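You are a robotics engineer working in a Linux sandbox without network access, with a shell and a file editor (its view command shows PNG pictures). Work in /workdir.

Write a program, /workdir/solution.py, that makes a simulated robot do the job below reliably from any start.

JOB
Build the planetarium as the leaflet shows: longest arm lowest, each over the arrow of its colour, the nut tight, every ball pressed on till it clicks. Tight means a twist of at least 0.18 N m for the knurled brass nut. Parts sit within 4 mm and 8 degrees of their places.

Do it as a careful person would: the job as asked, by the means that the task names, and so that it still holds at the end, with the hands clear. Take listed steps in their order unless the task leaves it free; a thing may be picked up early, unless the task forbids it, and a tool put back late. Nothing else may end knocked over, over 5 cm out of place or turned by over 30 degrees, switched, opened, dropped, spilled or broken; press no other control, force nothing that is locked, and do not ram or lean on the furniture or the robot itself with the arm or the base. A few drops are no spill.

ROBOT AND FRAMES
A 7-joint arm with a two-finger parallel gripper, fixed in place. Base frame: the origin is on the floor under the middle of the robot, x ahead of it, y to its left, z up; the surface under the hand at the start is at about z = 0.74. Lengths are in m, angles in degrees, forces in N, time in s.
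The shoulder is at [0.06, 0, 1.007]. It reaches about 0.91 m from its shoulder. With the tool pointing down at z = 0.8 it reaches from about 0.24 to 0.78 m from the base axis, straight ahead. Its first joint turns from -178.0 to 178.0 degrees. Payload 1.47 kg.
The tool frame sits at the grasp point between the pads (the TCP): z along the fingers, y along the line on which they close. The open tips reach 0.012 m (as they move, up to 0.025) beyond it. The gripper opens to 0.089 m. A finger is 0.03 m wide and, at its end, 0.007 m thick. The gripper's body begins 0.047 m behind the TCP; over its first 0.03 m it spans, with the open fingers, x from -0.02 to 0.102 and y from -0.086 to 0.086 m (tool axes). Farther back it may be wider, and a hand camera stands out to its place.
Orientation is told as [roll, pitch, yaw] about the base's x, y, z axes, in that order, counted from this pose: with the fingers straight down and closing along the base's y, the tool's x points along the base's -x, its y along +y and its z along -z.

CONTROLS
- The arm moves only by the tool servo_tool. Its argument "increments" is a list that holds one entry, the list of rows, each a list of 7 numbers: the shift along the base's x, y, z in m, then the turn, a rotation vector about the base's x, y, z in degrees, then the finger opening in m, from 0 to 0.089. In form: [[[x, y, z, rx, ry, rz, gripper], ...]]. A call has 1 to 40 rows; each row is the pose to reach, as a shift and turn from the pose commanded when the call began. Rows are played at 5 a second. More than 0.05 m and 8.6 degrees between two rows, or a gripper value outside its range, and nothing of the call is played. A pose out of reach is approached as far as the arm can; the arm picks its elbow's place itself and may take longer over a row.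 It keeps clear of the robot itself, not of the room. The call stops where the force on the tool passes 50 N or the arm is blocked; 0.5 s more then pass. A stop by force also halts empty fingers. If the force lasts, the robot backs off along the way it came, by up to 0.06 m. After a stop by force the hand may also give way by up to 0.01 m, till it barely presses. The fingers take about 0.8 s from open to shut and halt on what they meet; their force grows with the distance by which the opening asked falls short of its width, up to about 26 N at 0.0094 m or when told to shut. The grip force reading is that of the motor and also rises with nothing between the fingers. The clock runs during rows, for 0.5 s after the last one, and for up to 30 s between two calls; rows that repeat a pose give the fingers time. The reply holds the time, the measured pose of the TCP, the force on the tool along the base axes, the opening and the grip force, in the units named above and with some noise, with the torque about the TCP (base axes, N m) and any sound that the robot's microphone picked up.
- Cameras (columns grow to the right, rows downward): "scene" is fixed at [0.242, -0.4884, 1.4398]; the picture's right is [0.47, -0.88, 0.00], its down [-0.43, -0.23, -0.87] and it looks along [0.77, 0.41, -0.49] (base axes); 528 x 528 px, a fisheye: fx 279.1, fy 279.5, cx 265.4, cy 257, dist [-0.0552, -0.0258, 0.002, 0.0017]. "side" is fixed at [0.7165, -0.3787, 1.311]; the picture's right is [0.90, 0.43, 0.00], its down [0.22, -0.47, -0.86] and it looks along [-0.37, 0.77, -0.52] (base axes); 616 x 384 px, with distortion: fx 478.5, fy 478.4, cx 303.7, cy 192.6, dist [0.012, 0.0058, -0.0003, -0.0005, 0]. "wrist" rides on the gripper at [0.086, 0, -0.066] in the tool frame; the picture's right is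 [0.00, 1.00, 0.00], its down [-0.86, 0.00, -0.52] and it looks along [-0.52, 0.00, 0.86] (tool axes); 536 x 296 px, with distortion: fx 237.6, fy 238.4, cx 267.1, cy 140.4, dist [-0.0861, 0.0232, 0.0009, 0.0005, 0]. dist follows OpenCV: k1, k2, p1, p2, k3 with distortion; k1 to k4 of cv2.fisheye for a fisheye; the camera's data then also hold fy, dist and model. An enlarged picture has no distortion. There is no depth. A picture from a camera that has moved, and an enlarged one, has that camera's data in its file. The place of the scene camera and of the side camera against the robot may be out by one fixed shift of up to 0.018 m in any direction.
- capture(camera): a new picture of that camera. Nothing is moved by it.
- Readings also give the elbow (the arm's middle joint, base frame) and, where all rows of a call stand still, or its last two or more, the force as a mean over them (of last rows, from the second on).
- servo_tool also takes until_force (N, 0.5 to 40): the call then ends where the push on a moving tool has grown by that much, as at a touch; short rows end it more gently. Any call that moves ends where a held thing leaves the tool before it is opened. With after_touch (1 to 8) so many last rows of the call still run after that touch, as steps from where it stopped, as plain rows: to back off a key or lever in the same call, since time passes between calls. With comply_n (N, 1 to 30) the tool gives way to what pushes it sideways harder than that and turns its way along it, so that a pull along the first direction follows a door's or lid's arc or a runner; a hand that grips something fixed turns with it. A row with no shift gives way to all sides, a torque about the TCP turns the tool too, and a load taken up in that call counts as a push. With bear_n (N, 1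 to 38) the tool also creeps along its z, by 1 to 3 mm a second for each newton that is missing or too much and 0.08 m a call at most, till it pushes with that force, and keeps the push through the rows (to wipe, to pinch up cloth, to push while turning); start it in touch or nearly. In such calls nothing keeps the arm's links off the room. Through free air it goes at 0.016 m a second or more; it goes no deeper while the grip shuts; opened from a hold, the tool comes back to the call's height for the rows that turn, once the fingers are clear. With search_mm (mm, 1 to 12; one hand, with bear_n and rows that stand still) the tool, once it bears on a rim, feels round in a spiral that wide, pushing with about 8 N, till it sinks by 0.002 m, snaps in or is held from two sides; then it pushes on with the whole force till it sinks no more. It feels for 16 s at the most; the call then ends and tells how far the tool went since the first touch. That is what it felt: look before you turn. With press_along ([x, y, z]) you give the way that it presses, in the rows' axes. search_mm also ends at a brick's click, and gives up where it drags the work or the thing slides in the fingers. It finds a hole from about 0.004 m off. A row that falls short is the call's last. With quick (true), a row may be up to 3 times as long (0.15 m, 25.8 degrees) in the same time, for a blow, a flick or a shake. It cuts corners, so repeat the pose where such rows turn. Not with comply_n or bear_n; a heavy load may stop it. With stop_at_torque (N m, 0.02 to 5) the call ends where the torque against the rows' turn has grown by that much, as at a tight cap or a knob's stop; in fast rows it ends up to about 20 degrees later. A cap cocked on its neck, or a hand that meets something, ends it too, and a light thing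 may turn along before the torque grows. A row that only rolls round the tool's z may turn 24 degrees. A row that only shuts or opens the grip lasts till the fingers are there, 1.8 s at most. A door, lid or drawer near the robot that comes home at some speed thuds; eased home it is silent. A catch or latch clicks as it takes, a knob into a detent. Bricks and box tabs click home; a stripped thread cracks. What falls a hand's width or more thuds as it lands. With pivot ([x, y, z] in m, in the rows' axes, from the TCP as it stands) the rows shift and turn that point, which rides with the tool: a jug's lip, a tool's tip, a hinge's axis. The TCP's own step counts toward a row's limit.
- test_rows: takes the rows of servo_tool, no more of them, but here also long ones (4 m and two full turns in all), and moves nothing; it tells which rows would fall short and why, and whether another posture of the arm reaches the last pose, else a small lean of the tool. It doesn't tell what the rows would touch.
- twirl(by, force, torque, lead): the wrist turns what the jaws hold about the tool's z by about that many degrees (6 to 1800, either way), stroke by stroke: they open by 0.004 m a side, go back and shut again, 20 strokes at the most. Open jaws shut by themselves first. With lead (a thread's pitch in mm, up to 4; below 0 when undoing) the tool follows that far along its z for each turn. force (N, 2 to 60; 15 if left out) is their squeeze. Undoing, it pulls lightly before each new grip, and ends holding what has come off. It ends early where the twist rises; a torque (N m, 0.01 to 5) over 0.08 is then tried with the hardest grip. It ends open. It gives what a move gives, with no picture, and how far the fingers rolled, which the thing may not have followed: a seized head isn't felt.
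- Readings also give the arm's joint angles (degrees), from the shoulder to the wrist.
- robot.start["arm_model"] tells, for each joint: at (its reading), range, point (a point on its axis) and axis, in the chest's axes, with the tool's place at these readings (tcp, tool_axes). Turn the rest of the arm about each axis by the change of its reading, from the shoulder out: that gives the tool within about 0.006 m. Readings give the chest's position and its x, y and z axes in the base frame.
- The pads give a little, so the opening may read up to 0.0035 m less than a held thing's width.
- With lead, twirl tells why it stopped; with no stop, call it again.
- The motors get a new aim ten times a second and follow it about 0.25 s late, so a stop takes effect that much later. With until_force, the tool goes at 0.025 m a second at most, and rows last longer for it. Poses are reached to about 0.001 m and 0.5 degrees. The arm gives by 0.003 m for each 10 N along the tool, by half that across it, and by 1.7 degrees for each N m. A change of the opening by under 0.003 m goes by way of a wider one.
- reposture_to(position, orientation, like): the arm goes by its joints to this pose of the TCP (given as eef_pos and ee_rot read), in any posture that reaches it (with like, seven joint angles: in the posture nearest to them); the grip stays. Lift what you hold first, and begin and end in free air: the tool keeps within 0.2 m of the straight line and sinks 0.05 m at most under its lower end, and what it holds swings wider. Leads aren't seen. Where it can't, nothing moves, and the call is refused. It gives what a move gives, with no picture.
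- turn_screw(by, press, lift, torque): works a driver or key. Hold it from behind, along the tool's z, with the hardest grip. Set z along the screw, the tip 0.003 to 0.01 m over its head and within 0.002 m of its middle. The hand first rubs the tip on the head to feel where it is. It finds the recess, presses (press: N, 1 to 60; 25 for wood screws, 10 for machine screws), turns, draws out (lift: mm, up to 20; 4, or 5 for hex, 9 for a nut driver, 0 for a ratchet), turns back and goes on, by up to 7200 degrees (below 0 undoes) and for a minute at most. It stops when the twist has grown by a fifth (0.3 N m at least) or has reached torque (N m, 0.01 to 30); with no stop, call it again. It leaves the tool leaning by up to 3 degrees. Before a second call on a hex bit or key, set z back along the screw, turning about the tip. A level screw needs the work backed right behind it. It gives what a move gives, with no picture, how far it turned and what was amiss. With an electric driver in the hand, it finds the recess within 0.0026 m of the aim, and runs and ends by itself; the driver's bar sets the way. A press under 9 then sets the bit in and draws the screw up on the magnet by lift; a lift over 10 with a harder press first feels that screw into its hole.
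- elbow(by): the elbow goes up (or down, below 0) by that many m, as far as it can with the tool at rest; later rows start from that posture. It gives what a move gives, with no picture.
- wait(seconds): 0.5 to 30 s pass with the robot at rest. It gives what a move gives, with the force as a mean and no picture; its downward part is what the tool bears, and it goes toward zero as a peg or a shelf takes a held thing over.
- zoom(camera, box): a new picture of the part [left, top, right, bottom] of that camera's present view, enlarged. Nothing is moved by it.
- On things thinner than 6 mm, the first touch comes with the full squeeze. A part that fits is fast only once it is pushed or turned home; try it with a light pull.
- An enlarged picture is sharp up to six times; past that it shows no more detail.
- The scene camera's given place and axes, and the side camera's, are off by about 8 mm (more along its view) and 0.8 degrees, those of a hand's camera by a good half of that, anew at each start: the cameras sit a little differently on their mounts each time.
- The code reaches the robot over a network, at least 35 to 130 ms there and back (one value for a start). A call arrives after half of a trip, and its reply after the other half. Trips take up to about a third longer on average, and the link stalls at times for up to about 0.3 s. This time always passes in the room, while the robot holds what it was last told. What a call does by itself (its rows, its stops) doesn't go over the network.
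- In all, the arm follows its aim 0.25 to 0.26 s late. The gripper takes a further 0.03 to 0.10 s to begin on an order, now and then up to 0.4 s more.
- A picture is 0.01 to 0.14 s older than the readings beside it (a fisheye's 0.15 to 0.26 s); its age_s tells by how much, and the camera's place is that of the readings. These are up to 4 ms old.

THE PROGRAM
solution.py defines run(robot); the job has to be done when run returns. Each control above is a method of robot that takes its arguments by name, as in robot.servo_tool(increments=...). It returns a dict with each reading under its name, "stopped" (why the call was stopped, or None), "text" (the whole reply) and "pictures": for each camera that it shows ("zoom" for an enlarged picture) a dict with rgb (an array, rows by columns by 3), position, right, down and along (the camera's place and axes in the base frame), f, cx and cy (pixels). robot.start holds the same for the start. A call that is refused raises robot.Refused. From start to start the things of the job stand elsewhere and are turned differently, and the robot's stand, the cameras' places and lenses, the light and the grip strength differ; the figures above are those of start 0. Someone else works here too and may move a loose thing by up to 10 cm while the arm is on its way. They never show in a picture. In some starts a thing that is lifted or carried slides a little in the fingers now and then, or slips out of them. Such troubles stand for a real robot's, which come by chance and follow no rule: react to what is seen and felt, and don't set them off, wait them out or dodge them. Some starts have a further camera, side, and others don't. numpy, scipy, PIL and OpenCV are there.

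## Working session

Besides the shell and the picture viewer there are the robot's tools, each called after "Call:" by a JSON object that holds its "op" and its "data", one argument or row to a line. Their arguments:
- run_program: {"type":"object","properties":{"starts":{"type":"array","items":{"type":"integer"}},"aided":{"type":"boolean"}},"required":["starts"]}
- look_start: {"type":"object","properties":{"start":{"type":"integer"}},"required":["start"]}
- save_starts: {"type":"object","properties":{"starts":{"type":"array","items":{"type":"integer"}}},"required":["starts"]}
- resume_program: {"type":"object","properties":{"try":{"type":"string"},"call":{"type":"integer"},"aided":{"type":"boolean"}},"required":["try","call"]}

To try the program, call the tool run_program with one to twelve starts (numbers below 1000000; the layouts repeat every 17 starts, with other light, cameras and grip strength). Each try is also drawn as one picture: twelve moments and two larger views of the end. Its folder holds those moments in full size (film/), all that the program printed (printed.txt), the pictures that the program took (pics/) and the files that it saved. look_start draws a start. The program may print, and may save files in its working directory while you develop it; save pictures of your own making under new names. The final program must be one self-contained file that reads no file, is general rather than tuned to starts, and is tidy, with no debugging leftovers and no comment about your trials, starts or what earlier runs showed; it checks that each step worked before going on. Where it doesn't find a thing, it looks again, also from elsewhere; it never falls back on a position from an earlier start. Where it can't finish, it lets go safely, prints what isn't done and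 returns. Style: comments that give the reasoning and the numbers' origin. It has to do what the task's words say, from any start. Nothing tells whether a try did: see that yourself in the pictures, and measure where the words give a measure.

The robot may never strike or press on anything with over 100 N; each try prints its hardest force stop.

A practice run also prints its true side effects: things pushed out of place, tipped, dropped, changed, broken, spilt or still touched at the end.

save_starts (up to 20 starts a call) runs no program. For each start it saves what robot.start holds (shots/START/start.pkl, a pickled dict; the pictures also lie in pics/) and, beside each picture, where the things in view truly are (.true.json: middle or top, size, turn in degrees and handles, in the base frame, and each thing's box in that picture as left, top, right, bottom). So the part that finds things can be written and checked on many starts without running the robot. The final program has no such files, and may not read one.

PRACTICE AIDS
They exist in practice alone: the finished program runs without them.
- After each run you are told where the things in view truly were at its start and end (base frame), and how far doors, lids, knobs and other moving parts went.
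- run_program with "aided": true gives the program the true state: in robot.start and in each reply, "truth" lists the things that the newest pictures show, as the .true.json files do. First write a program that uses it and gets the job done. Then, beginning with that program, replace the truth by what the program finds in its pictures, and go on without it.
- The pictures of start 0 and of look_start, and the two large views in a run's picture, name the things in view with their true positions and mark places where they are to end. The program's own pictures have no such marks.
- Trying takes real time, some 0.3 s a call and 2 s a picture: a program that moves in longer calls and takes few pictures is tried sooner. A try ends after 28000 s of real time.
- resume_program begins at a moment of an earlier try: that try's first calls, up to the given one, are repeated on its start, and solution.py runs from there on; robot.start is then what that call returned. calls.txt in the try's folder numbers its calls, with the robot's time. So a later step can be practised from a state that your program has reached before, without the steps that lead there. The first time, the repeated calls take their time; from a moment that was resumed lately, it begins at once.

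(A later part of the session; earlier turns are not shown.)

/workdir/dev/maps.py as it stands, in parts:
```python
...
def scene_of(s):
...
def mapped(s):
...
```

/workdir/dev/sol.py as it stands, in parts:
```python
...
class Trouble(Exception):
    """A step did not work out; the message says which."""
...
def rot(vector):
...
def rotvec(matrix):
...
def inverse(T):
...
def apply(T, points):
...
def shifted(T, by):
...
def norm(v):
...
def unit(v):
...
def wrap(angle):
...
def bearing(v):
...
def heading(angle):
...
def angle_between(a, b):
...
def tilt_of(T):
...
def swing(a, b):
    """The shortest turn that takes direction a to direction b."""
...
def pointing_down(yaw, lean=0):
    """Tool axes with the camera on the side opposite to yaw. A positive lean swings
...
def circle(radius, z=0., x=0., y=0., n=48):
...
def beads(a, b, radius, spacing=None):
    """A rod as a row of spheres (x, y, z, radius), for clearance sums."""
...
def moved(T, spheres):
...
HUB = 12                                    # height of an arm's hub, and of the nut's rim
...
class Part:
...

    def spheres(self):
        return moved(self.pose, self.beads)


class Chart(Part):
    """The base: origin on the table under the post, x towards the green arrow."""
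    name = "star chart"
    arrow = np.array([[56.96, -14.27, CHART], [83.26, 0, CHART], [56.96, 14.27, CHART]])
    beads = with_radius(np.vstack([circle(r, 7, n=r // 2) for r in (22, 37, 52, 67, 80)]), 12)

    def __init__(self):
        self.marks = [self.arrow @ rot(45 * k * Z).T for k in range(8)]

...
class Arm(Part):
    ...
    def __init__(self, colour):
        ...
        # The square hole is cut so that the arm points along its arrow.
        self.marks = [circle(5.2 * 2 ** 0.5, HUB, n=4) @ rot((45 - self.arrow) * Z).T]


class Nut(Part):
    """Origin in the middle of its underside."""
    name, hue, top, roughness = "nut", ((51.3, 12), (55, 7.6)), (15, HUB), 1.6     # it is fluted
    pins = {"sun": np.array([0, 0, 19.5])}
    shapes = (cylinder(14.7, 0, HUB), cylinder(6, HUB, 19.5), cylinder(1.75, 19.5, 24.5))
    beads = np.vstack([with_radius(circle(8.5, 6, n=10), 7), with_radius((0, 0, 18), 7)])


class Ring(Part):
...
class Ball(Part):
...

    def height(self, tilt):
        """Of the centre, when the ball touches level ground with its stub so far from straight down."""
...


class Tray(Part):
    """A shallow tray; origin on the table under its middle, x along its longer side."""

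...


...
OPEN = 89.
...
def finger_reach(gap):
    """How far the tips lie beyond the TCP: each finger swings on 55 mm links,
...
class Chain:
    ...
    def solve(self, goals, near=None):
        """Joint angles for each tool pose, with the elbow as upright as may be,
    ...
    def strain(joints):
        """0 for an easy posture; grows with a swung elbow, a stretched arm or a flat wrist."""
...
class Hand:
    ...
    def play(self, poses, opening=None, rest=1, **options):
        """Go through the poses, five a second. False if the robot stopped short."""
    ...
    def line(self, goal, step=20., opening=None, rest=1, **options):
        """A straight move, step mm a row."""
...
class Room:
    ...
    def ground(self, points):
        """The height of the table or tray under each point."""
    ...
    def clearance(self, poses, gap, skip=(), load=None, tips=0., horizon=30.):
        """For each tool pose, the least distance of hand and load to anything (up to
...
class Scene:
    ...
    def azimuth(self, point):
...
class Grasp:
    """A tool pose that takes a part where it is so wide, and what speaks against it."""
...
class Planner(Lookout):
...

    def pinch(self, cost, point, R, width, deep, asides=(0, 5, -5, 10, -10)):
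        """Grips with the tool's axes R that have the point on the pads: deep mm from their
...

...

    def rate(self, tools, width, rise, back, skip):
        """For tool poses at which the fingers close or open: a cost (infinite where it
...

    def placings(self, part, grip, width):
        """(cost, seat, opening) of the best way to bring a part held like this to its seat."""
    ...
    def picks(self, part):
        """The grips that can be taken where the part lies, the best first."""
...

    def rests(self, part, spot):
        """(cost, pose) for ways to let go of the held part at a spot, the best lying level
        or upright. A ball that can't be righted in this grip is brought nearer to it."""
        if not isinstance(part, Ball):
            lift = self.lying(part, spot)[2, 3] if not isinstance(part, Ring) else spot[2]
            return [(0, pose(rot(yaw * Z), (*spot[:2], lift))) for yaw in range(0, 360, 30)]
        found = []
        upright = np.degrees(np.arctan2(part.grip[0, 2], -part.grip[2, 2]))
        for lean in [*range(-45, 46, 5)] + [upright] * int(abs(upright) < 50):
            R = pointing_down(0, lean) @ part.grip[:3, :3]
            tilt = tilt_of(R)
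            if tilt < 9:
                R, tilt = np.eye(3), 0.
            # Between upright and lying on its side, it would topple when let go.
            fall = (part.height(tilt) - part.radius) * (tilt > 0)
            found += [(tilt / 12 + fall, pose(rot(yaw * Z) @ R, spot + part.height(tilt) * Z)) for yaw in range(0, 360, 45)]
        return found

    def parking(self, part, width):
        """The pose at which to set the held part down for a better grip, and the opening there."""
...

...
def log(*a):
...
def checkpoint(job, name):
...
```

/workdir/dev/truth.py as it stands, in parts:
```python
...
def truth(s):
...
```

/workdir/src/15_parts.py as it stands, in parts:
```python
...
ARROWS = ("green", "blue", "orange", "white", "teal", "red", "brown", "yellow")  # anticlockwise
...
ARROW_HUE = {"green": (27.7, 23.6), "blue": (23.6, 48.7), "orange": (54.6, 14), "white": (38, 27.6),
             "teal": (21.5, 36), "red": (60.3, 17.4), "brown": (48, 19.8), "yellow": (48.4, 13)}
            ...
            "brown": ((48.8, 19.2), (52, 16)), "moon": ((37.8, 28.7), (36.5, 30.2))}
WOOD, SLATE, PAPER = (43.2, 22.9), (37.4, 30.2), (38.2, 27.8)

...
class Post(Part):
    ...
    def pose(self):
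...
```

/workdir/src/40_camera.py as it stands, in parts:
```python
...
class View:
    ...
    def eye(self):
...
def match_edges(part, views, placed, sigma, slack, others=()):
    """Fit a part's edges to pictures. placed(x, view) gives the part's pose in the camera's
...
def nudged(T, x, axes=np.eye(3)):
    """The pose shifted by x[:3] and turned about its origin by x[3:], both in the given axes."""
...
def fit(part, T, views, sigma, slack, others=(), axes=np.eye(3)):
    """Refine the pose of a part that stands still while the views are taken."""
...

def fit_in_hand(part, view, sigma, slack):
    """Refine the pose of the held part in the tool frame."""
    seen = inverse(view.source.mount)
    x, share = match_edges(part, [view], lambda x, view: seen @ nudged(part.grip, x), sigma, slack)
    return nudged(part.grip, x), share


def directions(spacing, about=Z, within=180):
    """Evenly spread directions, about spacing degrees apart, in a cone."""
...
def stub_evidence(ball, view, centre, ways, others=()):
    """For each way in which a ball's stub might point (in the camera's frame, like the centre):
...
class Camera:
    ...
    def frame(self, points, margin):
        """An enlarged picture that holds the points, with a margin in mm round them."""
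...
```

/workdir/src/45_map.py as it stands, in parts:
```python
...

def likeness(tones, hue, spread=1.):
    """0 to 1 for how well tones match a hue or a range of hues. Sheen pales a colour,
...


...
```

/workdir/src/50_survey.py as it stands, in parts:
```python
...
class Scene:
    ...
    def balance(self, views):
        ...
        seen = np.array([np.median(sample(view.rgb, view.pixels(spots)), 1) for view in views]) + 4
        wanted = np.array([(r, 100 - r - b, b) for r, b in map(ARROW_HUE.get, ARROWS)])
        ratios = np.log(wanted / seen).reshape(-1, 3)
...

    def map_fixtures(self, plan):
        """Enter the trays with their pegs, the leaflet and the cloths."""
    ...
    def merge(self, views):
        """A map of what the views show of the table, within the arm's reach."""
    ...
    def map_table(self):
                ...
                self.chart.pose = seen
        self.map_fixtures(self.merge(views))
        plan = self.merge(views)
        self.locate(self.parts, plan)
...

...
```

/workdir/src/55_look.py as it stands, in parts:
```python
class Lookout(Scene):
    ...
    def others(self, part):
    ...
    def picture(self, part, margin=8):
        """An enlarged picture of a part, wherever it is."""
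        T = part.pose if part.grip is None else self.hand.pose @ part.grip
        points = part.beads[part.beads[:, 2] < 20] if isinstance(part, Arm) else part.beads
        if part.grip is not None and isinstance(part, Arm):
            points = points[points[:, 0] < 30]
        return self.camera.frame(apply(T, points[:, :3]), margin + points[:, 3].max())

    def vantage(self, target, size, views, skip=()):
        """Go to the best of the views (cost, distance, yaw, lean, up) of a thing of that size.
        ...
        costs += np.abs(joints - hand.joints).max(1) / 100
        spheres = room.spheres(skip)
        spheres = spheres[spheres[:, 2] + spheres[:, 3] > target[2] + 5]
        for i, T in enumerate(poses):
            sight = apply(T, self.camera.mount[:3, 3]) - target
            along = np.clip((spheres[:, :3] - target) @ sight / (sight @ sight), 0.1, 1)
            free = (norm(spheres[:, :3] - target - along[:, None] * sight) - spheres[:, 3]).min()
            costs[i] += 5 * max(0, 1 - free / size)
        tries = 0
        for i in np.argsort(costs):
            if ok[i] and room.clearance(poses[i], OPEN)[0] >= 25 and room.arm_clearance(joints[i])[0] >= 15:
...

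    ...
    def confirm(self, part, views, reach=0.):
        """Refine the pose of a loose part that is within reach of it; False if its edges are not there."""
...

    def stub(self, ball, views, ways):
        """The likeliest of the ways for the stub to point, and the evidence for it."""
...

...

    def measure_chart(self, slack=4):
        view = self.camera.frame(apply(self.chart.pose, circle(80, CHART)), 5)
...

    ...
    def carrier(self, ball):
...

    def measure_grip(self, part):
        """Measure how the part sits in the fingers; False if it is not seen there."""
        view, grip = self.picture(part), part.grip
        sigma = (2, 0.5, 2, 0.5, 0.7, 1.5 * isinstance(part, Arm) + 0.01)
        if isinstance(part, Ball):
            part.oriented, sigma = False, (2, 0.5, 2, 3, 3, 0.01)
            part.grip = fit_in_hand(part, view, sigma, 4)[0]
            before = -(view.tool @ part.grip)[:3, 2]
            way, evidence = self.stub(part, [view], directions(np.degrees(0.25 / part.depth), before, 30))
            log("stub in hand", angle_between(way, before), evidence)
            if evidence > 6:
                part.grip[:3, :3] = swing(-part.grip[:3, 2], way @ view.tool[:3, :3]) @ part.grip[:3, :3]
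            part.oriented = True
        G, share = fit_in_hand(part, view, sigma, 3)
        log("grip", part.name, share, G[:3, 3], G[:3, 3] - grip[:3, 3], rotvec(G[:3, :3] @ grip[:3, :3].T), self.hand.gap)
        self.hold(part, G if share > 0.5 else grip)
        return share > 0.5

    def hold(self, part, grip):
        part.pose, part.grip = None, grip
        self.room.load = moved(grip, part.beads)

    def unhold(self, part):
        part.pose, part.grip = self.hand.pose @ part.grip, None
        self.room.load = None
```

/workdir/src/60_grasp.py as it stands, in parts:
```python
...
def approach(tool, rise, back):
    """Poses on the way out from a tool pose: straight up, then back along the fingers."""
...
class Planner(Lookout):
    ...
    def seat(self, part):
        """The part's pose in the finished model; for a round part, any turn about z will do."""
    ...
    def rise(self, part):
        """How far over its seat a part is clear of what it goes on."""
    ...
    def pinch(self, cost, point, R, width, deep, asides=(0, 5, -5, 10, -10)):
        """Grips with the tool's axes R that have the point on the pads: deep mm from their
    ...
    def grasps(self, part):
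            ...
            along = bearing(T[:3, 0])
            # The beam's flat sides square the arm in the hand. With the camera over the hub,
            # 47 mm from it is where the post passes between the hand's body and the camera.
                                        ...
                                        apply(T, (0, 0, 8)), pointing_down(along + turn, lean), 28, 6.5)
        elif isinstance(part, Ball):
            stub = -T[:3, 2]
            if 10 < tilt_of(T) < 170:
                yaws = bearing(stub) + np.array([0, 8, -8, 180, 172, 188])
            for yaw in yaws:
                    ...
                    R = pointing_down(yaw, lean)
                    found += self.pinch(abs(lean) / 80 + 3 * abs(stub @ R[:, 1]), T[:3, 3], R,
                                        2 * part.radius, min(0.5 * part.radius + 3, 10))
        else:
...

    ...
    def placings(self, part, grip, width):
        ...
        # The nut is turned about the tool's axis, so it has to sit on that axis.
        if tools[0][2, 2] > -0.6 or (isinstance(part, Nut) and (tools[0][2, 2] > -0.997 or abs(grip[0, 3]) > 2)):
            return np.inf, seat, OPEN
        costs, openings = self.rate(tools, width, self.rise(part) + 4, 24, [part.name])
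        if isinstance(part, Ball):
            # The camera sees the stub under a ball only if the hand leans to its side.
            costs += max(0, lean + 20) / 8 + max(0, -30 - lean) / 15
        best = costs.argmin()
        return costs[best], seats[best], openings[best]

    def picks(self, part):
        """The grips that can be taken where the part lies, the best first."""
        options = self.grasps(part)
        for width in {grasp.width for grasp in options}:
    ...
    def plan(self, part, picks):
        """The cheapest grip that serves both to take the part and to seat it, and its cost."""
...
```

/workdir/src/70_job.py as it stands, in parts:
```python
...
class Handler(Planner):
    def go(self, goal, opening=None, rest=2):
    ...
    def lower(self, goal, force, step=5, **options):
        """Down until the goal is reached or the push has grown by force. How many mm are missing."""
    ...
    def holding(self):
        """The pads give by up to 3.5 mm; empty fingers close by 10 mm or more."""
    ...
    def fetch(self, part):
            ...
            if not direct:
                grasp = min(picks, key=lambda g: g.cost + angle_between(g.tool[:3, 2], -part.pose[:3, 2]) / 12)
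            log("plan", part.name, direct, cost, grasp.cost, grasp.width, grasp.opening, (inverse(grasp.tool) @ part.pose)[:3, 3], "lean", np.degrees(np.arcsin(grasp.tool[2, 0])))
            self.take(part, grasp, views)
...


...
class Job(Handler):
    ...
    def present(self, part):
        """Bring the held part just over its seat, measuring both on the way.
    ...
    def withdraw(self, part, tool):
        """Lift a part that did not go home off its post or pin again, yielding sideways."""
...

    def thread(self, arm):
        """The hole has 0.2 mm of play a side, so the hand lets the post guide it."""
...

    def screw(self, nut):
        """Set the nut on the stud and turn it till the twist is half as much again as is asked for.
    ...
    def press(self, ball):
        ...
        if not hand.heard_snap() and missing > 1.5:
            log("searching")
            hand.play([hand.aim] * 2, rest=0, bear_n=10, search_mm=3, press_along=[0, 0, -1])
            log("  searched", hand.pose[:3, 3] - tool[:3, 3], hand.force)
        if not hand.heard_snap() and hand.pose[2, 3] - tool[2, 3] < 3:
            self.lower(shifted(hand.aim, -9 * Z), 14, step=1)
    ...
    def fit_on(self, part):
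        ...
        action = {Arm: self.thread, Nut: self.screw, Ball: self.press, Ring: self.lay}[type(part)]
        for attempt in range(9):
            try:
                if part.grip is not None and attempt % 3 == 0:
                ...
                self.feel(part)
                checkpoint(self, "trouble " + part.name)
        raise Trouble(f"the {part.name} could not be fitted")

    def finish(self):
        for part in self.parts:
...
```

View /workdir/v/a.png

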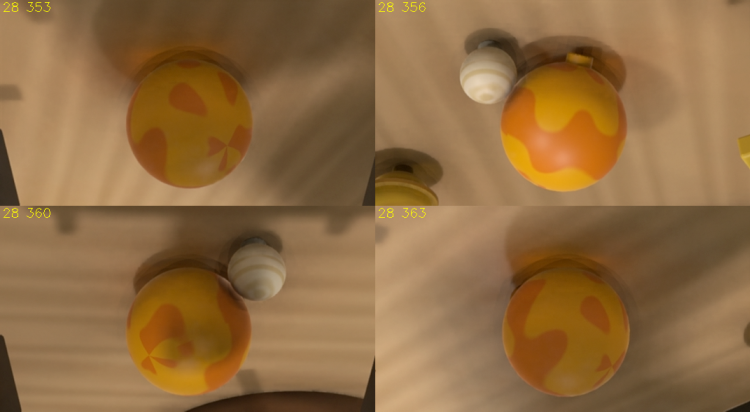

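```bash
cd /workdir; cp -r src /tmp/src_018; python3 - <<'EOF'
import re
def sub(f,a,b,n=1):
    s=open(f).read(); assert s.count(a)>=1,(f,a); open(f,'w').write(s.replace(a,b,n))
# 1 hue
sub('src/15_parts.py','WOOD, SLATE, PAPER = (43.2, 22.9), (37.4, 30.2), (38.2, 27.8)','WOOD, SLATE, PAPER = (43.8, 22.5), (36.3, 31.7), (38.2, 27.8)')
sub('src/50_survey.py','''        self.map_fixtures(self.merge(views))
''','''        self.rebalance(self.merge(views))
        self.map_fixtures(self.merge(views))
''')
sub('src/50_survey.py','''    def map_fixtures(self, plan):''','''    def rebalance(self, plan):
        """The light on the chart may differ a little from that on the table, so the wood has the last word."""
        seen = np.median(plan.tones[(likeness(plan.tones, WOOD, 1.5) > 0.3) & plan.known], 0)
        log("wood", seen)
        self.camera.balance = self.camera.balance * shares(WOOD) / shares(seen)

    def map_fixtures(self, plan):''')
sub('src/50_survey.py','''np.array([(r, 100 - r - b, b) for r, b in map(ARROW_HUE.get, ARROWS)])''','''np.array([shares(ARROW_HUE[colour]) for colour in ARROWS])''')
sub('src/45_map.py','''def likeness(''','''def shares(hue):
    return np.array([hue[0], 100 - hue[0] - hue[1], hue[1]])


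def likeness(''')
# 2 stub
s=open('src/55_look.py').read()
a=s.index('    def stub('); b=s.index('    def measure_chart')
s=s[:a]+'''    def stub(self, ball, views, ways, doubt=0.):
        """The likeliest of the ways for the stub to point, and the evidence for it, less its doubt."""
        T = ball.pose if ball.grip is None else views[0].tool @ ball.grip
        evidence = sum(stub_evidence(ball, view, apply(inverse(view.eye), T[:3, 3]), ways @ view.eye[:3, :3],
                                     self.others(ball)) for view in views) - doubt
        return ways[evidence.argmax()], evidence.max()

    def orient(self, ball, views):
        """Find a ball's centre and its stub, from slanting views that are added to views.
        A ball on its stub stands higher than one that has tipped over, whose stub shows
        from some side; a faint sign of it is followed up from there. False if there is no such ball."""
        for ball.oriented in (True, False):
            if self.confirm(ball, views, 8):
                break
        else:
            return False
        ball.oriented, yaws, guess = False, [], None
        while not ball.oriented and len(yaws) < 6:
            sides = np.arange(0, 360, 15)
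            dull = sum(np.maximum(0, (110 if guess is None else 50) - np.abs(wrap(sides - yaw))) for yaw in yaws) / 15
            dull += 0 * sides if guess is None else np.abs(wrap(sides - bearing(-guess))) / 30
            options = [(cost + extra / 80 + abs(lean + 14) / 40, 190 + extra, yaw, lean, up) for yaw, cost in zip(sides, dull)
                       for lean, up in ((-14, -10), (-30, 6), (-4, -10)) for extra in (0, 70, 150)]
            yaws.append(self.vantage(ball.pose[:3, 3], ball.top[0] + 5, options, [ball.name]))
            if yaws[-1] is None:
                break
            views.append(self.picture(ball, 6))
            ball.pose, share = fit(ball, ball.pose, views, (3, 3, 3, 0.01, 0.01, 0.01), 3, self.others(ball))
            if share < 0.3:
                return False
            way, evidence = self.stub(ball, views, directions(np.degrees(0.6 / ball.depth)))
            centre = ball.pose[:3, 3]
            spare = centre[2] - self.room.ground(centre) - ball.depth
            log("orient", ball.name, share, "spare", spare, "tilt", angle_between(way, -Z), bearing(way), "evidence", evidence)
            if spare > -1.3 and (evidence < 14 or angle_between(way, -Z) < 15):
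                way, ball.oriented = -Z, True
            elif len(yaws) > 1:
                agreed = guess is not None and angle_between(way, guess) < 10
                ball.oriented = evidence > (16 - 2 * len(yaws) if agreed else 14)
            ball.pose, guess = pose(swing(-Z, way), centre), way if evidence > 5 else None
        if not ball.oriented:
            raise Trouble("it was not seen which way its stub points")
        return True

'''+s[b:]
a=s.index('    def measure_grip('); b=s.index('    def hold(')
s=s[:a]+'''    def measure_grip(self, part):
        """Measure how the part sits in the fingers; False if it is not seen there.
        If it has slid, it has done so downward."""
        view, grip = self.picture(part), part.grip
        down = -view.tool[2, :3]
        axes = np.column_stack([unit(np.cross(Y, down)), Y, down])
        if isinstance(part, Ball):
            part.oriented, sigma = False, (2, 0.5, 2, 1.5, 1.5, 0.01)
        else:
            sigma = (1, 0.5, 2, 0.5, 0.7, 1.5 * isinstance(part, Arm) + 0.01)
        tries = [fit_in_hand(part, shifted(grip, slid * down), view, sigma, 3, axes) for slid in (0, 4, 8)]
        part.grip = max(tries, key=lambda entry: entry[1])[0]
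        if isinstance(part, Ball):
            before = -(view.tool @ part.grip)[:3, 2]
            ways = directions(np.degrees(0.25 / part.depth), before, 30)
            way, evidence = self.stub(part, [view], ways, angle_between(ways, before) / 2)
            log("stub in hand", angle_between(way, before), evidence)
            if evidence > 6:
                part.grip[:3, :3] = swing(-part.grip[:3, 2], way @ view.tool[:3, :3]) @ part.grip[:3, :3]
            part.oriented = True
        G, share = fit_in_hand(part, part.grip, view, sigma, 2, axes)
        log("grip", part.name, share, G[:3, 3], (G[:3, 3] - grip[:3, 3]) @ axes, rotvec(G[:3, :3] @ grip[:3, :3].T), self.hand.gap)
        self.hold(part, G if share > 0.5 else grip)
        return share > 0.5

'''+s[b:]
s=s.replace('''            points = points[points[:, 0] < 30]
''','''            points = points[norm(apply(part.grip, points[:, :3])) < 60]
''').replace('''        points = part.beads[part.beads[:, 2] < 20] if isinstance(part, Arm) else part.beads
''','''        points = part.beads[part.beads[:, 2] < 20] if isinstance(part, Arm) and part.grip is None else part.beads
''')
s=s.replace('''        spheres = room.spheres(skip)
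        spheres = spheres[spheres[:, 2] + spheres[:, 3] > target[2] + 5]
        for i, T in enumerate(poses):
            sight = apply(T, self.camera.mount[:3, 3]) - target
            along = np.clip((spheres[:, :3] - target) @ sight / (sight @ sight), 0.1, 1)
            free = (norm(spheres[:, :3] - target - along[:, None] * sight) - spheres[:, 3]).min()
            costs[i] += 5 * max(0, 1 - free / size)
        tries = 0
''','''        costs += 5 * self.hidden(poses, [target] * len(poses), size, skip)
        tries = 0
''').replace('''    def vantage(''','''    def hidden(self, tools, targets, size, skip):
        """For each tool pose, how much of a target of that size is hidden: 0 if none, 1 at its middle."""
        spheres = self.room.spheres(skip)
        spheres = spheres[spheres[:, 2] + spheres[:, 3] > min(targets[0][2] + 5, 1000)]
        free = []
        for T, target in zip(tools, targets):
            sight = apply(T, self.camera.mount[:3, 3]) - target
            along = np.clip((spheres[:, :3] - target) @ sight / (sight @ sight), 0.1, 1)
            free.append((norm(spheres[:, :3] - target - along[:, None] * sight) - spheres[:, 3]).min())
        return np.maximum(0, 1 - np.array(free) / size)

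    def vantage(''')
open('src/55_look.py','w').write(s)
sub('src/40_camera.py','''def fit_in_hand(part, view, sigma, slack):
    """Refine the pose of the held part in the tool frame."""
    seen = inverse(view.source.mount)
    x, share = match_edges(part, [view], lambda x, view: seen @ nudged(part.grip, x), sigma, slack)
    return nudged(part.grip, x), share''','''def fit_in_hand(part, grip, view, sigma, slack, axes):
    """Refine the pose of the held part in the tool frame."""
    seen = inverse(view.source.mount)
    x, share = match_edges(part, [view], lambda x, view: seen @ nudged(grip, x, axes), sigma, slack)
    return nudged(grip, x, axes), share''')
# grasps
s=open('src/60_grasp.py').read()
a=s.index("            # The beam's flat sides square"); b=s.index("        elif isinstance(part, Ball):\n            stub")
s=s[:a]+'''            # The hub gives the deepest hold, and a push from the post goes straight through it.
            # For the lowest arms the hand must lean, so that the post passes its body.
            for turn in (0, 20, -20, 180, 160, -160, 40, -40, 140, -140):
                for lean in (0, 15, -15, 26, -26, 33, -33, 40, -40):
                    found += self.pinch(abs(lean) / 20 + abs(np.sin(np.radians(turn))), apply(T, (0, 0, 8)),
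                                        pointing_down(along + turn, lean), 28, 6.8)
            # With the camera over the hub, the post passes between it and the hand's body.
            for r in (47, 31, 70, 96):
                for flip, lean in ((0, 0), (0, 15), (0, -15), (180, 0), (180, 15), (180, -15)):
                    if r < part.length - 4:
                        found += self.pinch(1 + abs(lean) / 12, apply(T, (r, 0, 6)),
                                            pointing_down(along + flip, lean), 10, 5, (0, 10, -10) if lean else (0,))[:1]
'''+s[b:]
s=s.replace('''                    found += self.pinch(abs(lean) / 80 + 3 * abs(stub @ R[:, 1]), T[:3, 3], R,
                                        2 * part.radius, min(0.5 * part.radius + 3, 10))''','''                    found += self.pinch(abs(lean) / 80 + 3 * abs(stub @ R[:, 1]), T[:3, 3] + below * stub, R,
                                        2 * radius, min(0.5 * part.radius + 3, 10))''')
s=s.replace('''            stub = -T[:3, 2]
''','''            stub = -T[:3, 2]
            radius, below = part.flange[0][:2] if part.flange else (part.radius, 0)
''')
s=s.replace('''        if tools[0][2, 2] > -0.6 or (isinstance(part, Nut) and (tools[0][2, 2] > -0.997 or abs(grip[0, 3]) > 2)):
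            return np.inf, seat, OPEN
''','''        off_axis = isinstance(part, Nut) and (tools[0][2, 2] > -0.997 or abs(grip[0, 3]) > 2)
        if off_axis or tools[0][2, 2] > -0.6 or not -25 < grip[0, 3] < 60:     # beyond that it is out of sight
            return np.inf, seat, OPEN
''')
s=s.replace('''            costs += max(0, lean + 20) / 8 + max(0, -30 - lean) / 15
''','''            costs += max(0, lean + 20) / 8 + max(0, -30 - lean) / 15
            hovering = [approach(tool, self.rise(part) + 4, 24)[-1] for tool in tools]
            costs += 4 * self.hidden(hovering, [apply(T, grip[:3, 3]) for T in hovering], part.radius + 6, [part.name])
            costs += 3 * self.hidden(hovering, [seat[:3, 3] - part.depth * Z] * len(tools), 8, [part.name, self.carrier(part).name])
        elif isinstance(part, Arm) and width < 20:
            costs += 4      # held by the beam, it pivots if the hub catches on the post
''')
open('src/60_grasp.py','w').write(s)
s=open('src/70_job.py').read()
a=s.index('    def thread('); b=s.index('    def screw(')
s=s[:a]+'''    def feel_for_hole(self, force):
        self.hand.play([self.hand.aim] * 2, rest=0, bear_n=force, search_mm=3, press_along=[0, 0, -1])
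        log("  searched", self.hand.pose[:3, 3], self.hand.force)

    def thread(self, arm):
        """The hole has 0.2 mm of play a side, so the hand lets the post guide it. An arm caught on
        the post's shoulder is 8 mm or more too high; one that is nearer has slid in the fingers."""
        tool, opening = self.present(arm)
        missing = self.lower(shifted(tool, -4 * Z), 8, comply_n=1.5) - 4
        if missing > 6 and self.holding():
            self.feel_for_hole(8)
            missing = self.lower(shifted(self.hand.aim, (tool[2, 3] - 4 - self.hand.aim[2, 3]) * Z), 8, comply_n=1.5) - 4
        if missing > 6:
            self.withdraw(arm, tool)
            raise Trouble("it stuck on the post")
        self.leave(arm, opening)

'''+s[b:]
s=s.replace('''            log("searching")
            hand.play([hand.aim] * 2, rest=0, bear_n=10, search_mm=3, press_along=[0, 0, -1])
            log("  searched", hand.pose[:3, 3] - tool[:3, 3], hand.force)
''','''            self.feel_for_hole(10)
''')
s=s.replace('''        for attempt in range(9):
            try:''','''        for attempt in range(9):
            try:''')
s=s.replace('''                checkpoint(self, "trouble " + part.name)
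''','''                checkpoint(self, "trouble " + part.name)
                if part.pose is None and part.grip is None:
                    break
''')
open('src/70_job.py','w').write(s)
EOF
python3 build.py offline; cd dev; (python3 det.py 17 18 19 20 21 22 23 24 25 > /tmp/d1.txt 2>&1 &) ; python3 det.py 27 28 29 31 32 33 43 64; sleep 25; cat /tmp/d1.txt
```

```text
27 23s    whiP e0 0.43[0.26]
28 21s    oraP e2 0.40[0.23]
29 20s    moo e0 0.48[0.38] | oraP e2 0.24
31 26s    broA e0 0.44 | oraP e1 0.28
32 21s    moo e0 0.60[0.53] | oraP e3 0.45
33 22s    moo e0 0.44[0.43]
43 20s    moo e0 0.56[0.42]
64 21s    moo e0 0.42[0.26]
```

```bash
sleep 20; cat /tmp/d1.txt; cd /workdir/dev; python3 plan0.py 43 64 33 2>&1 | cut -c1-110
```

```text
17 24s    whiP e0 0.41
18 23s    oraP e2 0.29
19 18s    moo e0 0.48[0.44]
20 22s    moo e0 0.55[0.52]
21 25s    moo e0 0.50[0.45]
22 28s    broA e1 0.45 | moo e0 0.53[0.51]
23 24s    moo e0 0.54[0.46] | yelP e4 0.52 | oraP e2 0.35[0.3]
24 25s    moo e0 0.47[0.47] | oraP e4 0.29[0.23]
25 28s    
blue arm       r393 picks 101 1.6s 7.1s cost 7.4 1.2 10 24.0 [47.01  0.01 26.55] lean 0
teal arm       r625 picks 86 1.6s 5.4s cost 5.1 1.1 10 24.0 [47.   -0.01 26.12] lean 0
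yellow arm     r517 picks 64 1.2s 4.2s cost 5.2 1.2 10 24.0 [47.   -0.   25.94] lean 0
orange arm     r368 picks 13 1.1s 1.4s cost 7.3 5.6 28 42.0 [-2.07 -0.   29.85] lean 15
red arm        r392 picks 110 1.7s 4.4s cost 3.3 0.0 28 42.0 [-0.   -0.   25.97] lean 0
green arm      r674 picks 58 1.1s 3.3s cost 3.6 1.8 28 42.0 [ 2.07 -0.   29.57] lean -15
white arm      r601 picks 114 1.4s 5.2s cost 3.3 0.0 28 42.0 [-0.   -0.   25.97] lean 0
brown arm      r354 picks 105 1.2s 3.7s cost 3.0 1.4 28 42.0 [ 2.07  0.   29.96] lean -15
nut            r300 picks 152 1.8s 2.2s cost 3.1 0.5 30 44.0 [-0.    0.   25.87] lean 0
sun            r543 picks 349 4.1s 5.2s cost 0.3 0.3 48 62.0 [ 0.    0.   12.92] lean -20
red planet     r249 picks 226 2.5s 7.1s cost 2.1 0.7 18 32.0 [-0.    0.   21.01] lean -20
green planet   r392 picks 373 5.0s 9.8s cost 1.2 0.5 22 36.0 [ 0.    0.   18.89] lean -20
white planet   r656 picks 100 1.5s 8.5s cost 1.4 0.6 21.0 35.0 [ 0.    0.   19.42] lean -20
brown planet   r434 picks 247 4.4s 7.6s cost 3.1 1.2 16 30.0 [ 0.    0.   22.11] lean -20
moon           r438 picks 275 3.5s 9.8s cost 5.1 0.5 13.0 27.0 [ 0.   -0.   21.01] lean -10
blue planet    r549 picks 259 4.2s 7.3s cost 0.7 0.4 25.0 39.0 [ 0.    0.   16.82] lean -20
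teal planet    r569 picks 374 3.6s 5.7s cost 0.6 0.4 26 40.0 [-0.   -0.   16.77] lean -20
yellow planet  r328 picks 248 2.7s 4.2s cost 0.5 0.5 37.0 51.0 [-1.37 -0.   12.88] lean -20
orange planet  r445 picks 350 4.9s 6.3s cost 0.3 0.3 38 52.0 [-0.    0.   14.08] lean -20
ring           r534 picks 280 2.7s 3.1s cost 0.2 0.0 56 70.0 [-0.    0.   18.01] lean 0
blue arm       r561 picks 79 1.7s 5.1s cost inf
teal arm       r508 picks 104 1.4s 5.8s cost 5.0 1.0 10 24.0 [47.   -0.   25.85] lean 0
yellow arm     r589 picks 35 1.2s 2.3s cost 5.7 1.4 10 24.0 [47.    0.01 26.25] lean 0
orange arm     r731 picks 49 1.0s 2.1s cost 3.0 1.3 28 42.0 [-2.07  0.   29.78] lean 15
red arm        r737 picks 36 0.8s 2.0s cost 3.9 1.7 28 42.0 [-7.06  0.   28.69] lean 15
green arm      r885 picks 0 0.5s 0.5s cost inf
white arm      r733 picks 30 0.6s 1.2s cost 3.7 2.0 28 42.0 [-2.07 -0.   29.89] lean 15
brown arm      r860 picks 0 0.4s 0.4s cost inf
nut            r540 picks 192 1.9s 2.2s cost 2.7 0.0 30 44.0 [-0.   -0.   25.87] lean 0
sun            r684 picks 280 3.1s 4.4s cost 0.3 0.3 48 62.0 [ 0.    0.   12.92] lean -20
red planet     r342 picks 332 4.0s 9.2s cost 2.2 0.7 18 32.0 [-0.    0.   20.79] lean -20
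green planet   r472 picks 235 3.4s 6.7s cost 1.4 0.9 22 36.0 [ 0.    0.   21.35] lean -30
white planet   r652 picks 108 2.4s 4.9s cost 1.4 0.6 21.0 35.0 [-0.    0.   19.43] lean -20
brown planet   r465 picks 162 3.4s 5.6s cost 4.5 1.4 16 30.0 [-0.    0.   22.02] lean -10
moon           r354 picks 299 3.2s 6.3s cost 5.5 1.4 13.0 27.0 [10.   0.  19.7] lean -20
blue planet    r514 picks 148 4.0s 6.5s cost 0.7 0.4 25.0 39.0 [-0.    0.   17.39] lean -20
teal planet    r358 picks 364 3.9s 6.1s cost 0.6 0.4 26 40.0 [ 0.    0.   16.83] lean -20
yellow planet  r415 picks 317 3.6s 4.3s cost 0.5 0.5 37.0 51.0 [-1.37  0.   13.13] lean -20
orange planet  r382 picks 404 3.8s 5.2s cost 0.3 0.3 38 52.0 [ 0.    0.   14.08] lean -20
ring           r540 picks 270 2.5s 3.1s cost 1.5 1.3 56 70.0 [ 0.62  0.   17.93] lean -15
blue arm       r435 picks 146 2.2s 8.8s cost 7.5 1.1 10 24.0 [46.99 -0.   25.91] lean 0
teal arm       r378 picks 100 1.4s 5.8s cost 5.2 1.0 10 24.0 [47.01  0.01 25.8 ] lean 0
yellow arm     r662 picks 94 1.9s 5.8s cost 5.1 1.1 10 24.0 [47.   -0.   25.85] lean 0
orange arm     r742 picks 34 0.8s 2.5s cost 3.8 1.7 28 42.0 [-7.07  0.   28.74] lean 15
red arm        r547 picks 86 1.3s 3.2s cost 2.6 0.3 28 42.0 [ 0.    0.   27.67] lean 0
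green arm      r655 picks 76 1.1s 3.2s cost 2.5 0.3 28 42.0 [ 0.    0.   28.08] lean 0
white arm      r499 picks 130 1.5s 5.4s cost 3.7 1.6 28 42.0 [ 2.07 -0.   28.68] lean -15
brown arm      r571 picks 97 1.3s 4.3s cost 3.3 0.0 28 42.0 [ 0.   -0.   25.97] lean 0
nut            r325 picks 59 1.7s 2.1s cost 4.7 2.1 30 44.0 [-0.    0.   25.87] lean 0
sun            r547 picks 356 4.6s 6.0s cost 0.3 0.3 48 62.0 [ 0.    0.   12.92] lean -20
red planet     r496 picks 315 4.6s 8.6s cost 2.1 0.7 18 32.0 [ 0.    0.   21.02] lean -20
green planet   r659 picks 230 2.8s 9.1s cost 1.2 0.5 22 36.0 [-0.   -0.   18.88] lean -20
white planet   r515 picks 373 4.3s 8.1s cost 1.4 0.5 21.0 35.0 [ 0.    0.   18.67] lean -20
brown planet   r686 picks 18 0.4s 2.7s cost 5.9 1.0 16 30.0 [-10.     0.    17.99] lean 0
moon           r807 picks 0 0.8s 0.8s cost inf
blue planet    r316 picks 359 4.0s 7.9s cost 0.7 0.4 25.0 39.0 [-0.    0.   17.47] lean -20
teal planet    r589 picks 269 4.0s 6.3s cost 0.6 0.3 26 40.0 [ 0.    0.   16.24] lean -20
yellow planet  r571 picks 368 3.6s 5.4s cost 0.5 0.5 37.0 51.0 [-1.37 -0.   12.92] lean -20
orange planet  r455 picks 238 3.6s 4.5s cost 0.3 0.3 38 52.0 [-0.   -0.   14.08] lean -20
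ring           r572 picks 264 2.6s 3.0s cost 0.2 0.0 56 70.0 [ 0.   -0.   18.01] lean 0
```

```bash
cd /workdir/dev; cat > t.py <<'EOF'
from maps import *
from truth import truth
import sol,glob
sol.log=lambda *a:None
sc=scene_of(64); ch=sc.hand.chain; sh=ch.shoulder
print(ch.low,ch.high,sh)
for lo in (28,15):
  ch.low[3]=lo
  for lean in (0,10,20,30,40,50,60,70):
    rs=np.arange(600,1000,5); 
    for yaw,sg in((180,1),):
        T=[pose(rot(-lean*Y)@pointing_down(yaw),(sh[0]+r,0,765)) for r in rs]; q,ok=ch.solve(T); 
        T2=[shifted(t,45*Z) for t in T]; q2,ok2=ch.solve(T2)
        print(lo,lean,rs[ok].max(),rs[ok2].max(),q[ok][-1].round(),end=' | ')
  print()
far=[]
for s in (17,18,19,20,21,22,23,24,25,27,28,29,31,32,33,43,64):
    sc=scene_of(s); T=truth(s); sh=sc.hand.chain.shoulder
    print(s,[(k[:12],int(norm(1000*np.array(t['centre'][:2])-sh[:2]))) for k,t in T.items() if ('planet' in k or k in('sun','moon') or 'nut' in k) and norm(1000*np.array(t['centre'][:2])-sh[:2])>740])
EOF
python3 t.py; cat truth.py
```

```text
[-165. -106. -165.   28. -165.    8. -165.] [165. 108. 165. 171. 165. 168. 165.] [  60.    0. 1007.]
28 0 720 720 [-0. 72.  0. 37. -0. 71.  0.] | 28 10 765 765 [-0. 77.  0. 30. -0. 63.  0.] | 28 20 800 800 [-0. 77.  0. 35. -0. 49.  0.] | 28 30 830 835 [-0. 78.  0. 37. -0. 35.  0.] | 28 40 855 860 [-0. 83.  0. 33. -0. 24.  0.] | 28 50 870 875 [-0. 89. -0. 29. -0. 12.  0.] | 28 60 860 875 [ 16.  93. -44.  31. 102.   8. -55.] | 28 70 855 870 [ 20.  97. -61.  30. 159.   8. -93.] | 
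15 0 725 720 [-0. 79.  0. 23. -0. 78.  0.] | 15 10 765 765 [-0. 77.  0. 30. -0. 63.  0.] | 15 20 800 805 [-0. 77.  0. 35. -0. 49.  0.] | 15 30 835 835 [-0. 86.  0. 23. -0. 41.  0.] | 15 40 855 860 [-0. 83.  0. 33. -0. 24.  0.] | 15 50 870 880 [-0. 89. -0. 29. -0. 12.  0.] | 15 60 870 865 [  7. 102. -40.  15.  67.   8. -25.] | 15 70 855 875 [ 20.  97. -61.  30. 159.   8. -93.] | 
17 [('red planet a', 779)]
18 [('brown planet', 752), ('orange plane', 750)]
19 [('yellow plane', 742), ('red planet a', 787)]
20 []
21 [('orange plane', 752), ('red planet a', 773)]
22 []
23 [('red planet a', 775), ('brown planet', 761), ('orange plane', 790)]
24 [('green planet', 753), ('brown planet', 800), ('teal planet', 808), ('red planet', 756)]
25 [('red planet a', 776), ('green planet', 742), ('brown planet', 751)]
27 [('green planet', 814)]
28 []
29 []
31 []
32 [('red planet a', 783)]
33 [('orange plane', 773)]
43 []
64 [('green planet', 852), ('white planet', 754), ('brown planet', 863)]
import json,numpy as np
def truth(s):
    out={}
    for c in ('scene','side','wrist'):
        try:
            for t in json.load(open(f'/workdir/shots/{s%17}/pics/000_{c}.true.json'))['things']: out[t['name']]=t
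        except FileNotFoundError: pass
    return out
```

```bash
cd /workdir/dev; cat > t.py <<'EOF'
from maps import *
import sol,glob
sol.log=lambda *a:None
sc=mapped(43); room=sc.room
for name in ('blue','teal','yellow'):
  p=sc.arms[name]; seat=sc.seat(p); print(name, 'seat yaw-az',wrap(bearing(seat[:3,0])-sc.azimuth(seat[:3,3])), norm((seat[:3,3]-sc.hand.chain.shoulder)[:2]))
  for turn in (0,180):
    for lean in (20,26,33,40,46,-26,-33,-40,-46):
      out=[]
      for g in sc.pinch(0,apply(p.pose,(0,0,8)),pointing_down(bearing(p.pose[:3,0])+turn,lean),28,6.8):
        grip=inverse(g.tool)@p.pose; tool=seat@inverse(grip); path=approach(tool,sc.rise(p)+4,24)
        q,ok=sc.hand.chain.solve([path[0],shifted(path[-1],15*Z)])
        out.append('x%.0f c%.1f ok%d%d st%.1f cl%.1f/%.1f pl%.1f'%(grip[0,3],g.cost,*ok,sc.hand.chain.strain(q)[0],room.clearance(path,28,[p.name],tips=12).min(),room.clearance(path,42,[p.name],tips=12).min(),sc.placings(p,grip,28)[0]))
      print(' ',turn,lean,' | '.join(out))
  p.pose=seat; p.seated=True
  if name=='teal': break
EOF
python3 t.py
```

```text
blue seat yaw-az 40.68136933990627 523.1759853687249
  0 20 x-8 c1.1 ok11 st0.3 cl-7.7/-7.7 plinf | x-13 c1.3 ok11 st0.3 cl-12.3/-12.3 plinf
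  0 26 x-13 c1.4 ok11 st0.3 cl-5.3/-5.3 plinf
  0 33 x-14 c1.5 ok11 st0.3 cl1.8/3.3 pl4.5
  0 40 x-15 c1.5 ok11 st0.3 cl1.8/5.0 pl4.5
  0 46 x-16 c1.6 ok10 st0.3 cl1.8/4.9 plinf
  0 -26 x14 c1.4 ok11 st0.2 cl-5.1/-5.1 plinf
  0 -33 x14 c1.5 ok11 st0.1 cl1.8/3.5 pl4.3
  0 -40 x15 c1.5 ok11 st0.0 cl1.7/5.0 pl4.2
  0 -46 x16 c1.6 ok11 st0.0 cl1.7/4.9 pl4.2
  180 20 x-8 c1.1 ok11 st0.1 cl-7.5/-7.5 plinf | x-13 c1.3 ok11 st0.1 cl-12.2/-12.2 plinf
  180 26 x-14 c1.4 ok11 st0.2 cl-5.1/-5.1 plinf
  180 33 x-14 c1.5 ok11 st0.1 cl1.8/3.5 pl4.3
  180 40 x-15 c1.5 ok11 st0.0 cl1.7/5.0 pl4.2
  180 46 x-16 c1.6 ok11 st0.0 cl1.7/4.9 pl4.2
  180 -26 x13 c1.4 ok11 st0.0 cl-5.3/-5.3 plinf
  180 -33 x14 c1.5 ok11 st0.0 cl1.8/3.3 pl4.1
  180 -40 x15 c1.5 ok11 st0.0 cl1.8/5.0 pl4.2
  180 -46 x16 c1.6 ok10 st0.0 cl1.8/4.9 plinf
teal seat yaw-az 175.6812989966768 523.1753673176581
  0 20 x-8 c1.0 ok11 st0.9 cl-4.9/-4.9 plinf | x-13 c1.3 ok11 st0.9 cl-9.5/-9.5 plinf
  0 26 x-14 c1.3 ok11 st1.9 cl-3.2/-3.2 plinf
  0 33 x-14 c1.4 ok11 st2.1 cl3.1/4.2 pl5.2
  0 40 x-15 c1.4 ok11 st1.9 cl3.0/7.3 pl5.1
  0 46 x-16 c1.5 ok11 st1.7 cl3.0/8.9 pl4.9
  0 -26 x14 c1.3 ok11 st0.0 cl-3.1/-3.1 plinf
  0 -33 x14 c1.4 ok11 st0.0 cl3.1/4.3 pl3.2
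  0 -40 x15 c1.4 ok10 st0.0 cl3.0/7.4 plinf
  0 -46 x16 c1.5 ok00 st0.9 cl-11.4/-11.4 plinf
  180 20 x-8 c1.0 ok11 st1.4 cl-4.9/-4.9 plinf | x-13 c1.3 ok11 st1.4 cl-9.3/-9.3 plinf
  180 26 x-14 c1.3 ok11 st1.4 cl-3.1/-3.1 plinf
  180 33 x-14 c1.4 ok11 st1.4 cl3.1/4.3 pl4.6
  180 40 x-15 c1.4 ok10 st1.5 cl3.0/7.4 plinf
  180 46 x-16 c1.5 ok00 st2.6 cl-11.4/-11.4 plinf
  180 -26 x14 c1.3 ok11 st1.9 cl-3.2/-3.2 plinf
  180 -33 x14 c1.4 ok11 st2.1 cl3.1/4.2 pl5.2
  180 -40 x15 c1.4 ok11 st1.9 cl3.0/7.3 pl5.1
  180 -46 x16 c1.5 ok11 st1.0 cl3.0/8.9 pl4.2
```

```bash
cd /workdir; python3 - <<'EOF'
def sub(f,a,b,n=1):
    s=open(f).read(); assert s.count(a)>=1,(f,a); open(f,'w').write(s.replace(a,b,n))
s=open('src/60_grasp.py').read()
a=s.index("    def pinch("); b=s.index("    def rate(")
s=s[:a]+'''    def pinch(self, cost, point, R, width, deep, asides):
        """Grips with the tool's axes R that have the point on the pads: deep mm from their
        tips, or less (down to 2) where the tips would come within 1.2 mm of the ground,
        and so many mm aside from their middle line. The best two are given."""
        reach = finger_reach(width)
        tips = np.array([(x, side * (width / 2 + y), 0) for x in np.linspace(-16, 16, 5)
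                         for y in (0, 5, 10, 14) for side in (-1, 1)])
        points = point + (tips + [[(-aside, 0, deep)] for aside in asides]) @ R.T
        lacks = np.maximum(0, (self.room.ground(points) + 1.2 - points[..., 2]).max(1)) / -R[2, 2]
        found = [Grasp(cost + abs(aside) / 10 + lack / deep, pose(R, point - R @ (aside, 0, reach - deep + lack)), width)
                 for aside, lack in zip(asides, lacks) if deep - lack >= 2]
        return sorted(found, key=lambda grasp: grasp.cost)[:2]

    def grasps(self, part):
        """The ways to take a part as it lies: each of its holds, with either finger
        on either side and the hand leaning one way or the other."""
        found = []
        for cost, point, closing, width, deep in part.holds():
            closing = part.pose[:3, :3] @ closing
            if abs(closing[2]) > 0.5:
                continue
            for y in (closing, -closing):
                z = unit(y[2] * y - Z)
                for lean in (0, 10, -10, 20, -20, 30, -30, 40, -40, 48, -48) if isinstance(part, Ball) else (
                        0, 15, -15, 33, -33, 40, -40, 48, -48):
                    R = np.column_stack([np.cross(y, z), y, z]) @ rot(lean * Y)
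                    found += self.pinch(cost + abs(lean) / 60 + 3 * abs(y[2]), apply(part.pose, point), R, width, deep,
                                        (0, 5, -5, 10, -10) if lean else (0,))[:1 + isinstance(part, Ball)]
        return found

'''+s[b:]
s=s.replace('''        elif isinstance(part, Arm) and width < 20:
            costs += 4      # held by the beam, it pivots if the hub catches on the post
''','''        else:
            # A flat part's place in the hand is best seen from above, and an arm
            # held by its beam pivots if the hub catches on the post.
            costs += max(0, -lean) / 10 + 7 * (width < 20)
''')
s=s.replace('''        if off_axis or tools[0][2, 2] > -0.6 or not -25 < grip[0, 3] < 60:     # beyond that it is out of sight
''','''        out_of_sight = not -25 < grip[0, 3] < 60 or abs(grip[1, 3]) > 20
        if off_axis or out_of_sight or tools[0][2, 2] > -0.6 or abs(tools[0][2, 1]) > 0.3:
''')
a=s.index("    def rests("); b=s.index("    def parking(")
s=s[:a]+'''    def rests(self, part, spot):
        """(cost, pose) for ways to let go of the held part at a spot, the best upright.
        One that can't be righted in this grip is brought nearer to it."""
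        found = []
        upright = np.degrees(np.arctan2(part.grip[0, 2], -part.grip[2, 2]))
        for lean in [upright] if abs(upright) < 35 else [*range(-50, 51, 10)] + [upright] * int(abs(upright) < 52):
            R = pointing_down(0, lean) @ part.grip[:3, :3]
            if tilt_of(R) < 9:
                R = swing(R[:, 2], Z) @ R
            height = part.height(R)
            # A ball that is neither upright nor on its side would topple when let go.
            fall = (height - part.radius) * (tilt_of(R) > 1) if isinstance(part, Ball) else 0
            found += [(tilt_of(R) / 12 + fall, pose(rot(yaw * Z) @ R, spot + height * Z)) for yaw in range(0, 360, 30)]
        return found

'''+s[b:]
open('src/60_grasp.py','w').write(s)
sub('src/15_parts.py','''    def spheres(self):
        return moved(self.pose, self.beads)
''','''    def spheres(self):
        return moved(self.pose, self.beads)

    def height(self, turn):
        """Of its origin, when it touches level ground in that attitude."""
        return -(np.vstack(self.shapes) @ turn[2]).min()

    def holds(self):
        """Where it can be pinched: cost, point, closing direction, width, and how far past the point the tips go."""
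        radius, height = self.top
        return [(0, 0.6 * height * Z, heading(yaw), 2 * radius, 6) for yaw in range(0, 180, 15)]
''')
sub('src/15_parts.py','''        self.marks = [circle(5.2 * 2 ** 0.5, HUB, n=4) @ rot((45 - self.arrow) * Z).T]
''','''        self.marks = [circle(5.2 * 2 ** 0.5, HUB, n=4) @ rot((45 - self.arrow) * Z).T]

    def holds(self):
        """The hub is best: it gives the deepest hold, and a push from the post goes straight through it.
        The others are for an arm that lies far out, among other things or on its side."""
        holds = [(abs(turn) / 60, 8 * Z, heading(90 + turn), 28, 6.8) for turn in (0, 20, -20, 40, -40)]
        holds += [(1, (r, 0, 6), Y, 10, 5) for r in (47, 31, 70, 96, 125) if r < self.length - 4]
        holds += [(2, (x, y, min(z - 2, 24)), heading(turn), 7, 6) for x, y, z in self.pins.values()
                  for turn in range(0, 180, 30)]
        return holds + [(1, (0, 0, 6), Z, HUB, 10)]
''')
s=open('src/15_parts.py').read()
a=s.index("    def height(self, tilt):"); b=s.index("class Tray")
s=s[:a]+'''    def height(self, turn):
        return max(self.radius, super().height(turn))

    def holds(self):
        """The fingers close across the stub's axis, so that leaning the hand can right the ball."""
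        radius, below = self.flange[0][:2] if self.flange else (self.radius, 0)
        level = np.cross(Z, self.pose[2, :3])
        ways = [heading(yaw) for yaw in range(0, 180, 15)] if norm(level) < 0.17 else [
            rot(turn * self.pose[2, :3]) @ unit(level) for turn in (0, 8, -8)]
        return [(3 * abs(way[2]), -below * Z, way, 2 * radius, min(0.5 * self.radius + 3, 10)) for way in ways]


'''+s[b:]
open('src/15_parts.py','w').write(s)
sub('src/70_job.py','''                grasp = min(picks, key=lambda g: g.cost + angle_between(g.tool[:3, 2], -part.pose[:3, 2]) / 12)
''','''                up = part.pose[:3, 2]
                grasp = min(picks, key=lambda g: g.cost + angle_between(g.tool[:3, 2], -up) / 12 + 8 * abs(g.tool[:3, 1] @ up))
''')
EOF
python3 build.py offline; cd dev; cat > plan0.py <<'EOF'
from maps import *
import sol,sys,time
L=sol.log
for s in map(int,sys.argv[1:]):
    sol.log=lambda *a:None
    sc=mapped(s); sol.log=L; print('==',s,end=' '); t0=time.time()
    for p in sc.parts:
        if p.pose is None: print(p.name,'missing'); p.pose=sc.seat(p); p.seated=True; continue
        ps=sc.picks(p); c,g=sc.plan(p,ps)
        tag=p.name[:3]+p.name.partition(' ')[2][:1].upper()
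        if not ps: print(tag+' NOPICK r%.0f'%norm((p.pose[:3,3]-sc.hand.chain.shoulder)[:2]),end=' | ')
        elif g is None or c>ps[0].cost+6: print(tag+' regrasp(%.1f w%.0f; %.1f)'%(ps[0].cost,ps[0].width,c),end=' | ')
        elif isinstance(p,Arm): print('%s %.1f w%.0f l%.0f'%(tag,c,g.width,np.degrees(np.arcsin(g.tool[2,0]))),end=' | ')
        p.pose=sc.seat(p); p.seated=True
    print('%.0fs'%(time.time()-t0),flush=True)
EOF
(python3 plan0.py 33 31 > /tmp/d1.txt 2>&1 &); python3 plan0.py 43 64; sleep 15; cat /tmp/d1.txt
```

```text
== 43 bluA 6.7 w28 l33 | teaA regrasp(0.0 w28; 6.5) | yelA 5.5 w28 l33 | oraA 6.8 w28 l15 | redA 3.1 w28 l15 | greA 3.4 w28 l15 | whiA 3.1 w28 l15 | broA 2.5 w28 l15 | 86s
== 64 bluA regrasp(0.0 w28; inf) | teaA 5.3 w28 l33 | yelA regrasp(1.1 w10; 8.3) | oraA 2.5 w28 l15 | redA 2.5 w28 l15 | greA regrasp(2.6 w7; 9.9) | whiA 3.2 w28 l15 | broA NOPICK r860 | 77s
== 33 bluA regrasp(0.0 w28; 10.5) | teaA 5.8 w28 l33 | yelA 5.8 w28 l33 | oraA 2.8 w28 l15 | redA 2.6 w28 l-0 | greA 2.5 w28 l-0 | whiA 3.6 w28 l15 | broA 3.1 w28 l15 | moo NOPICK r807 | 76s
```

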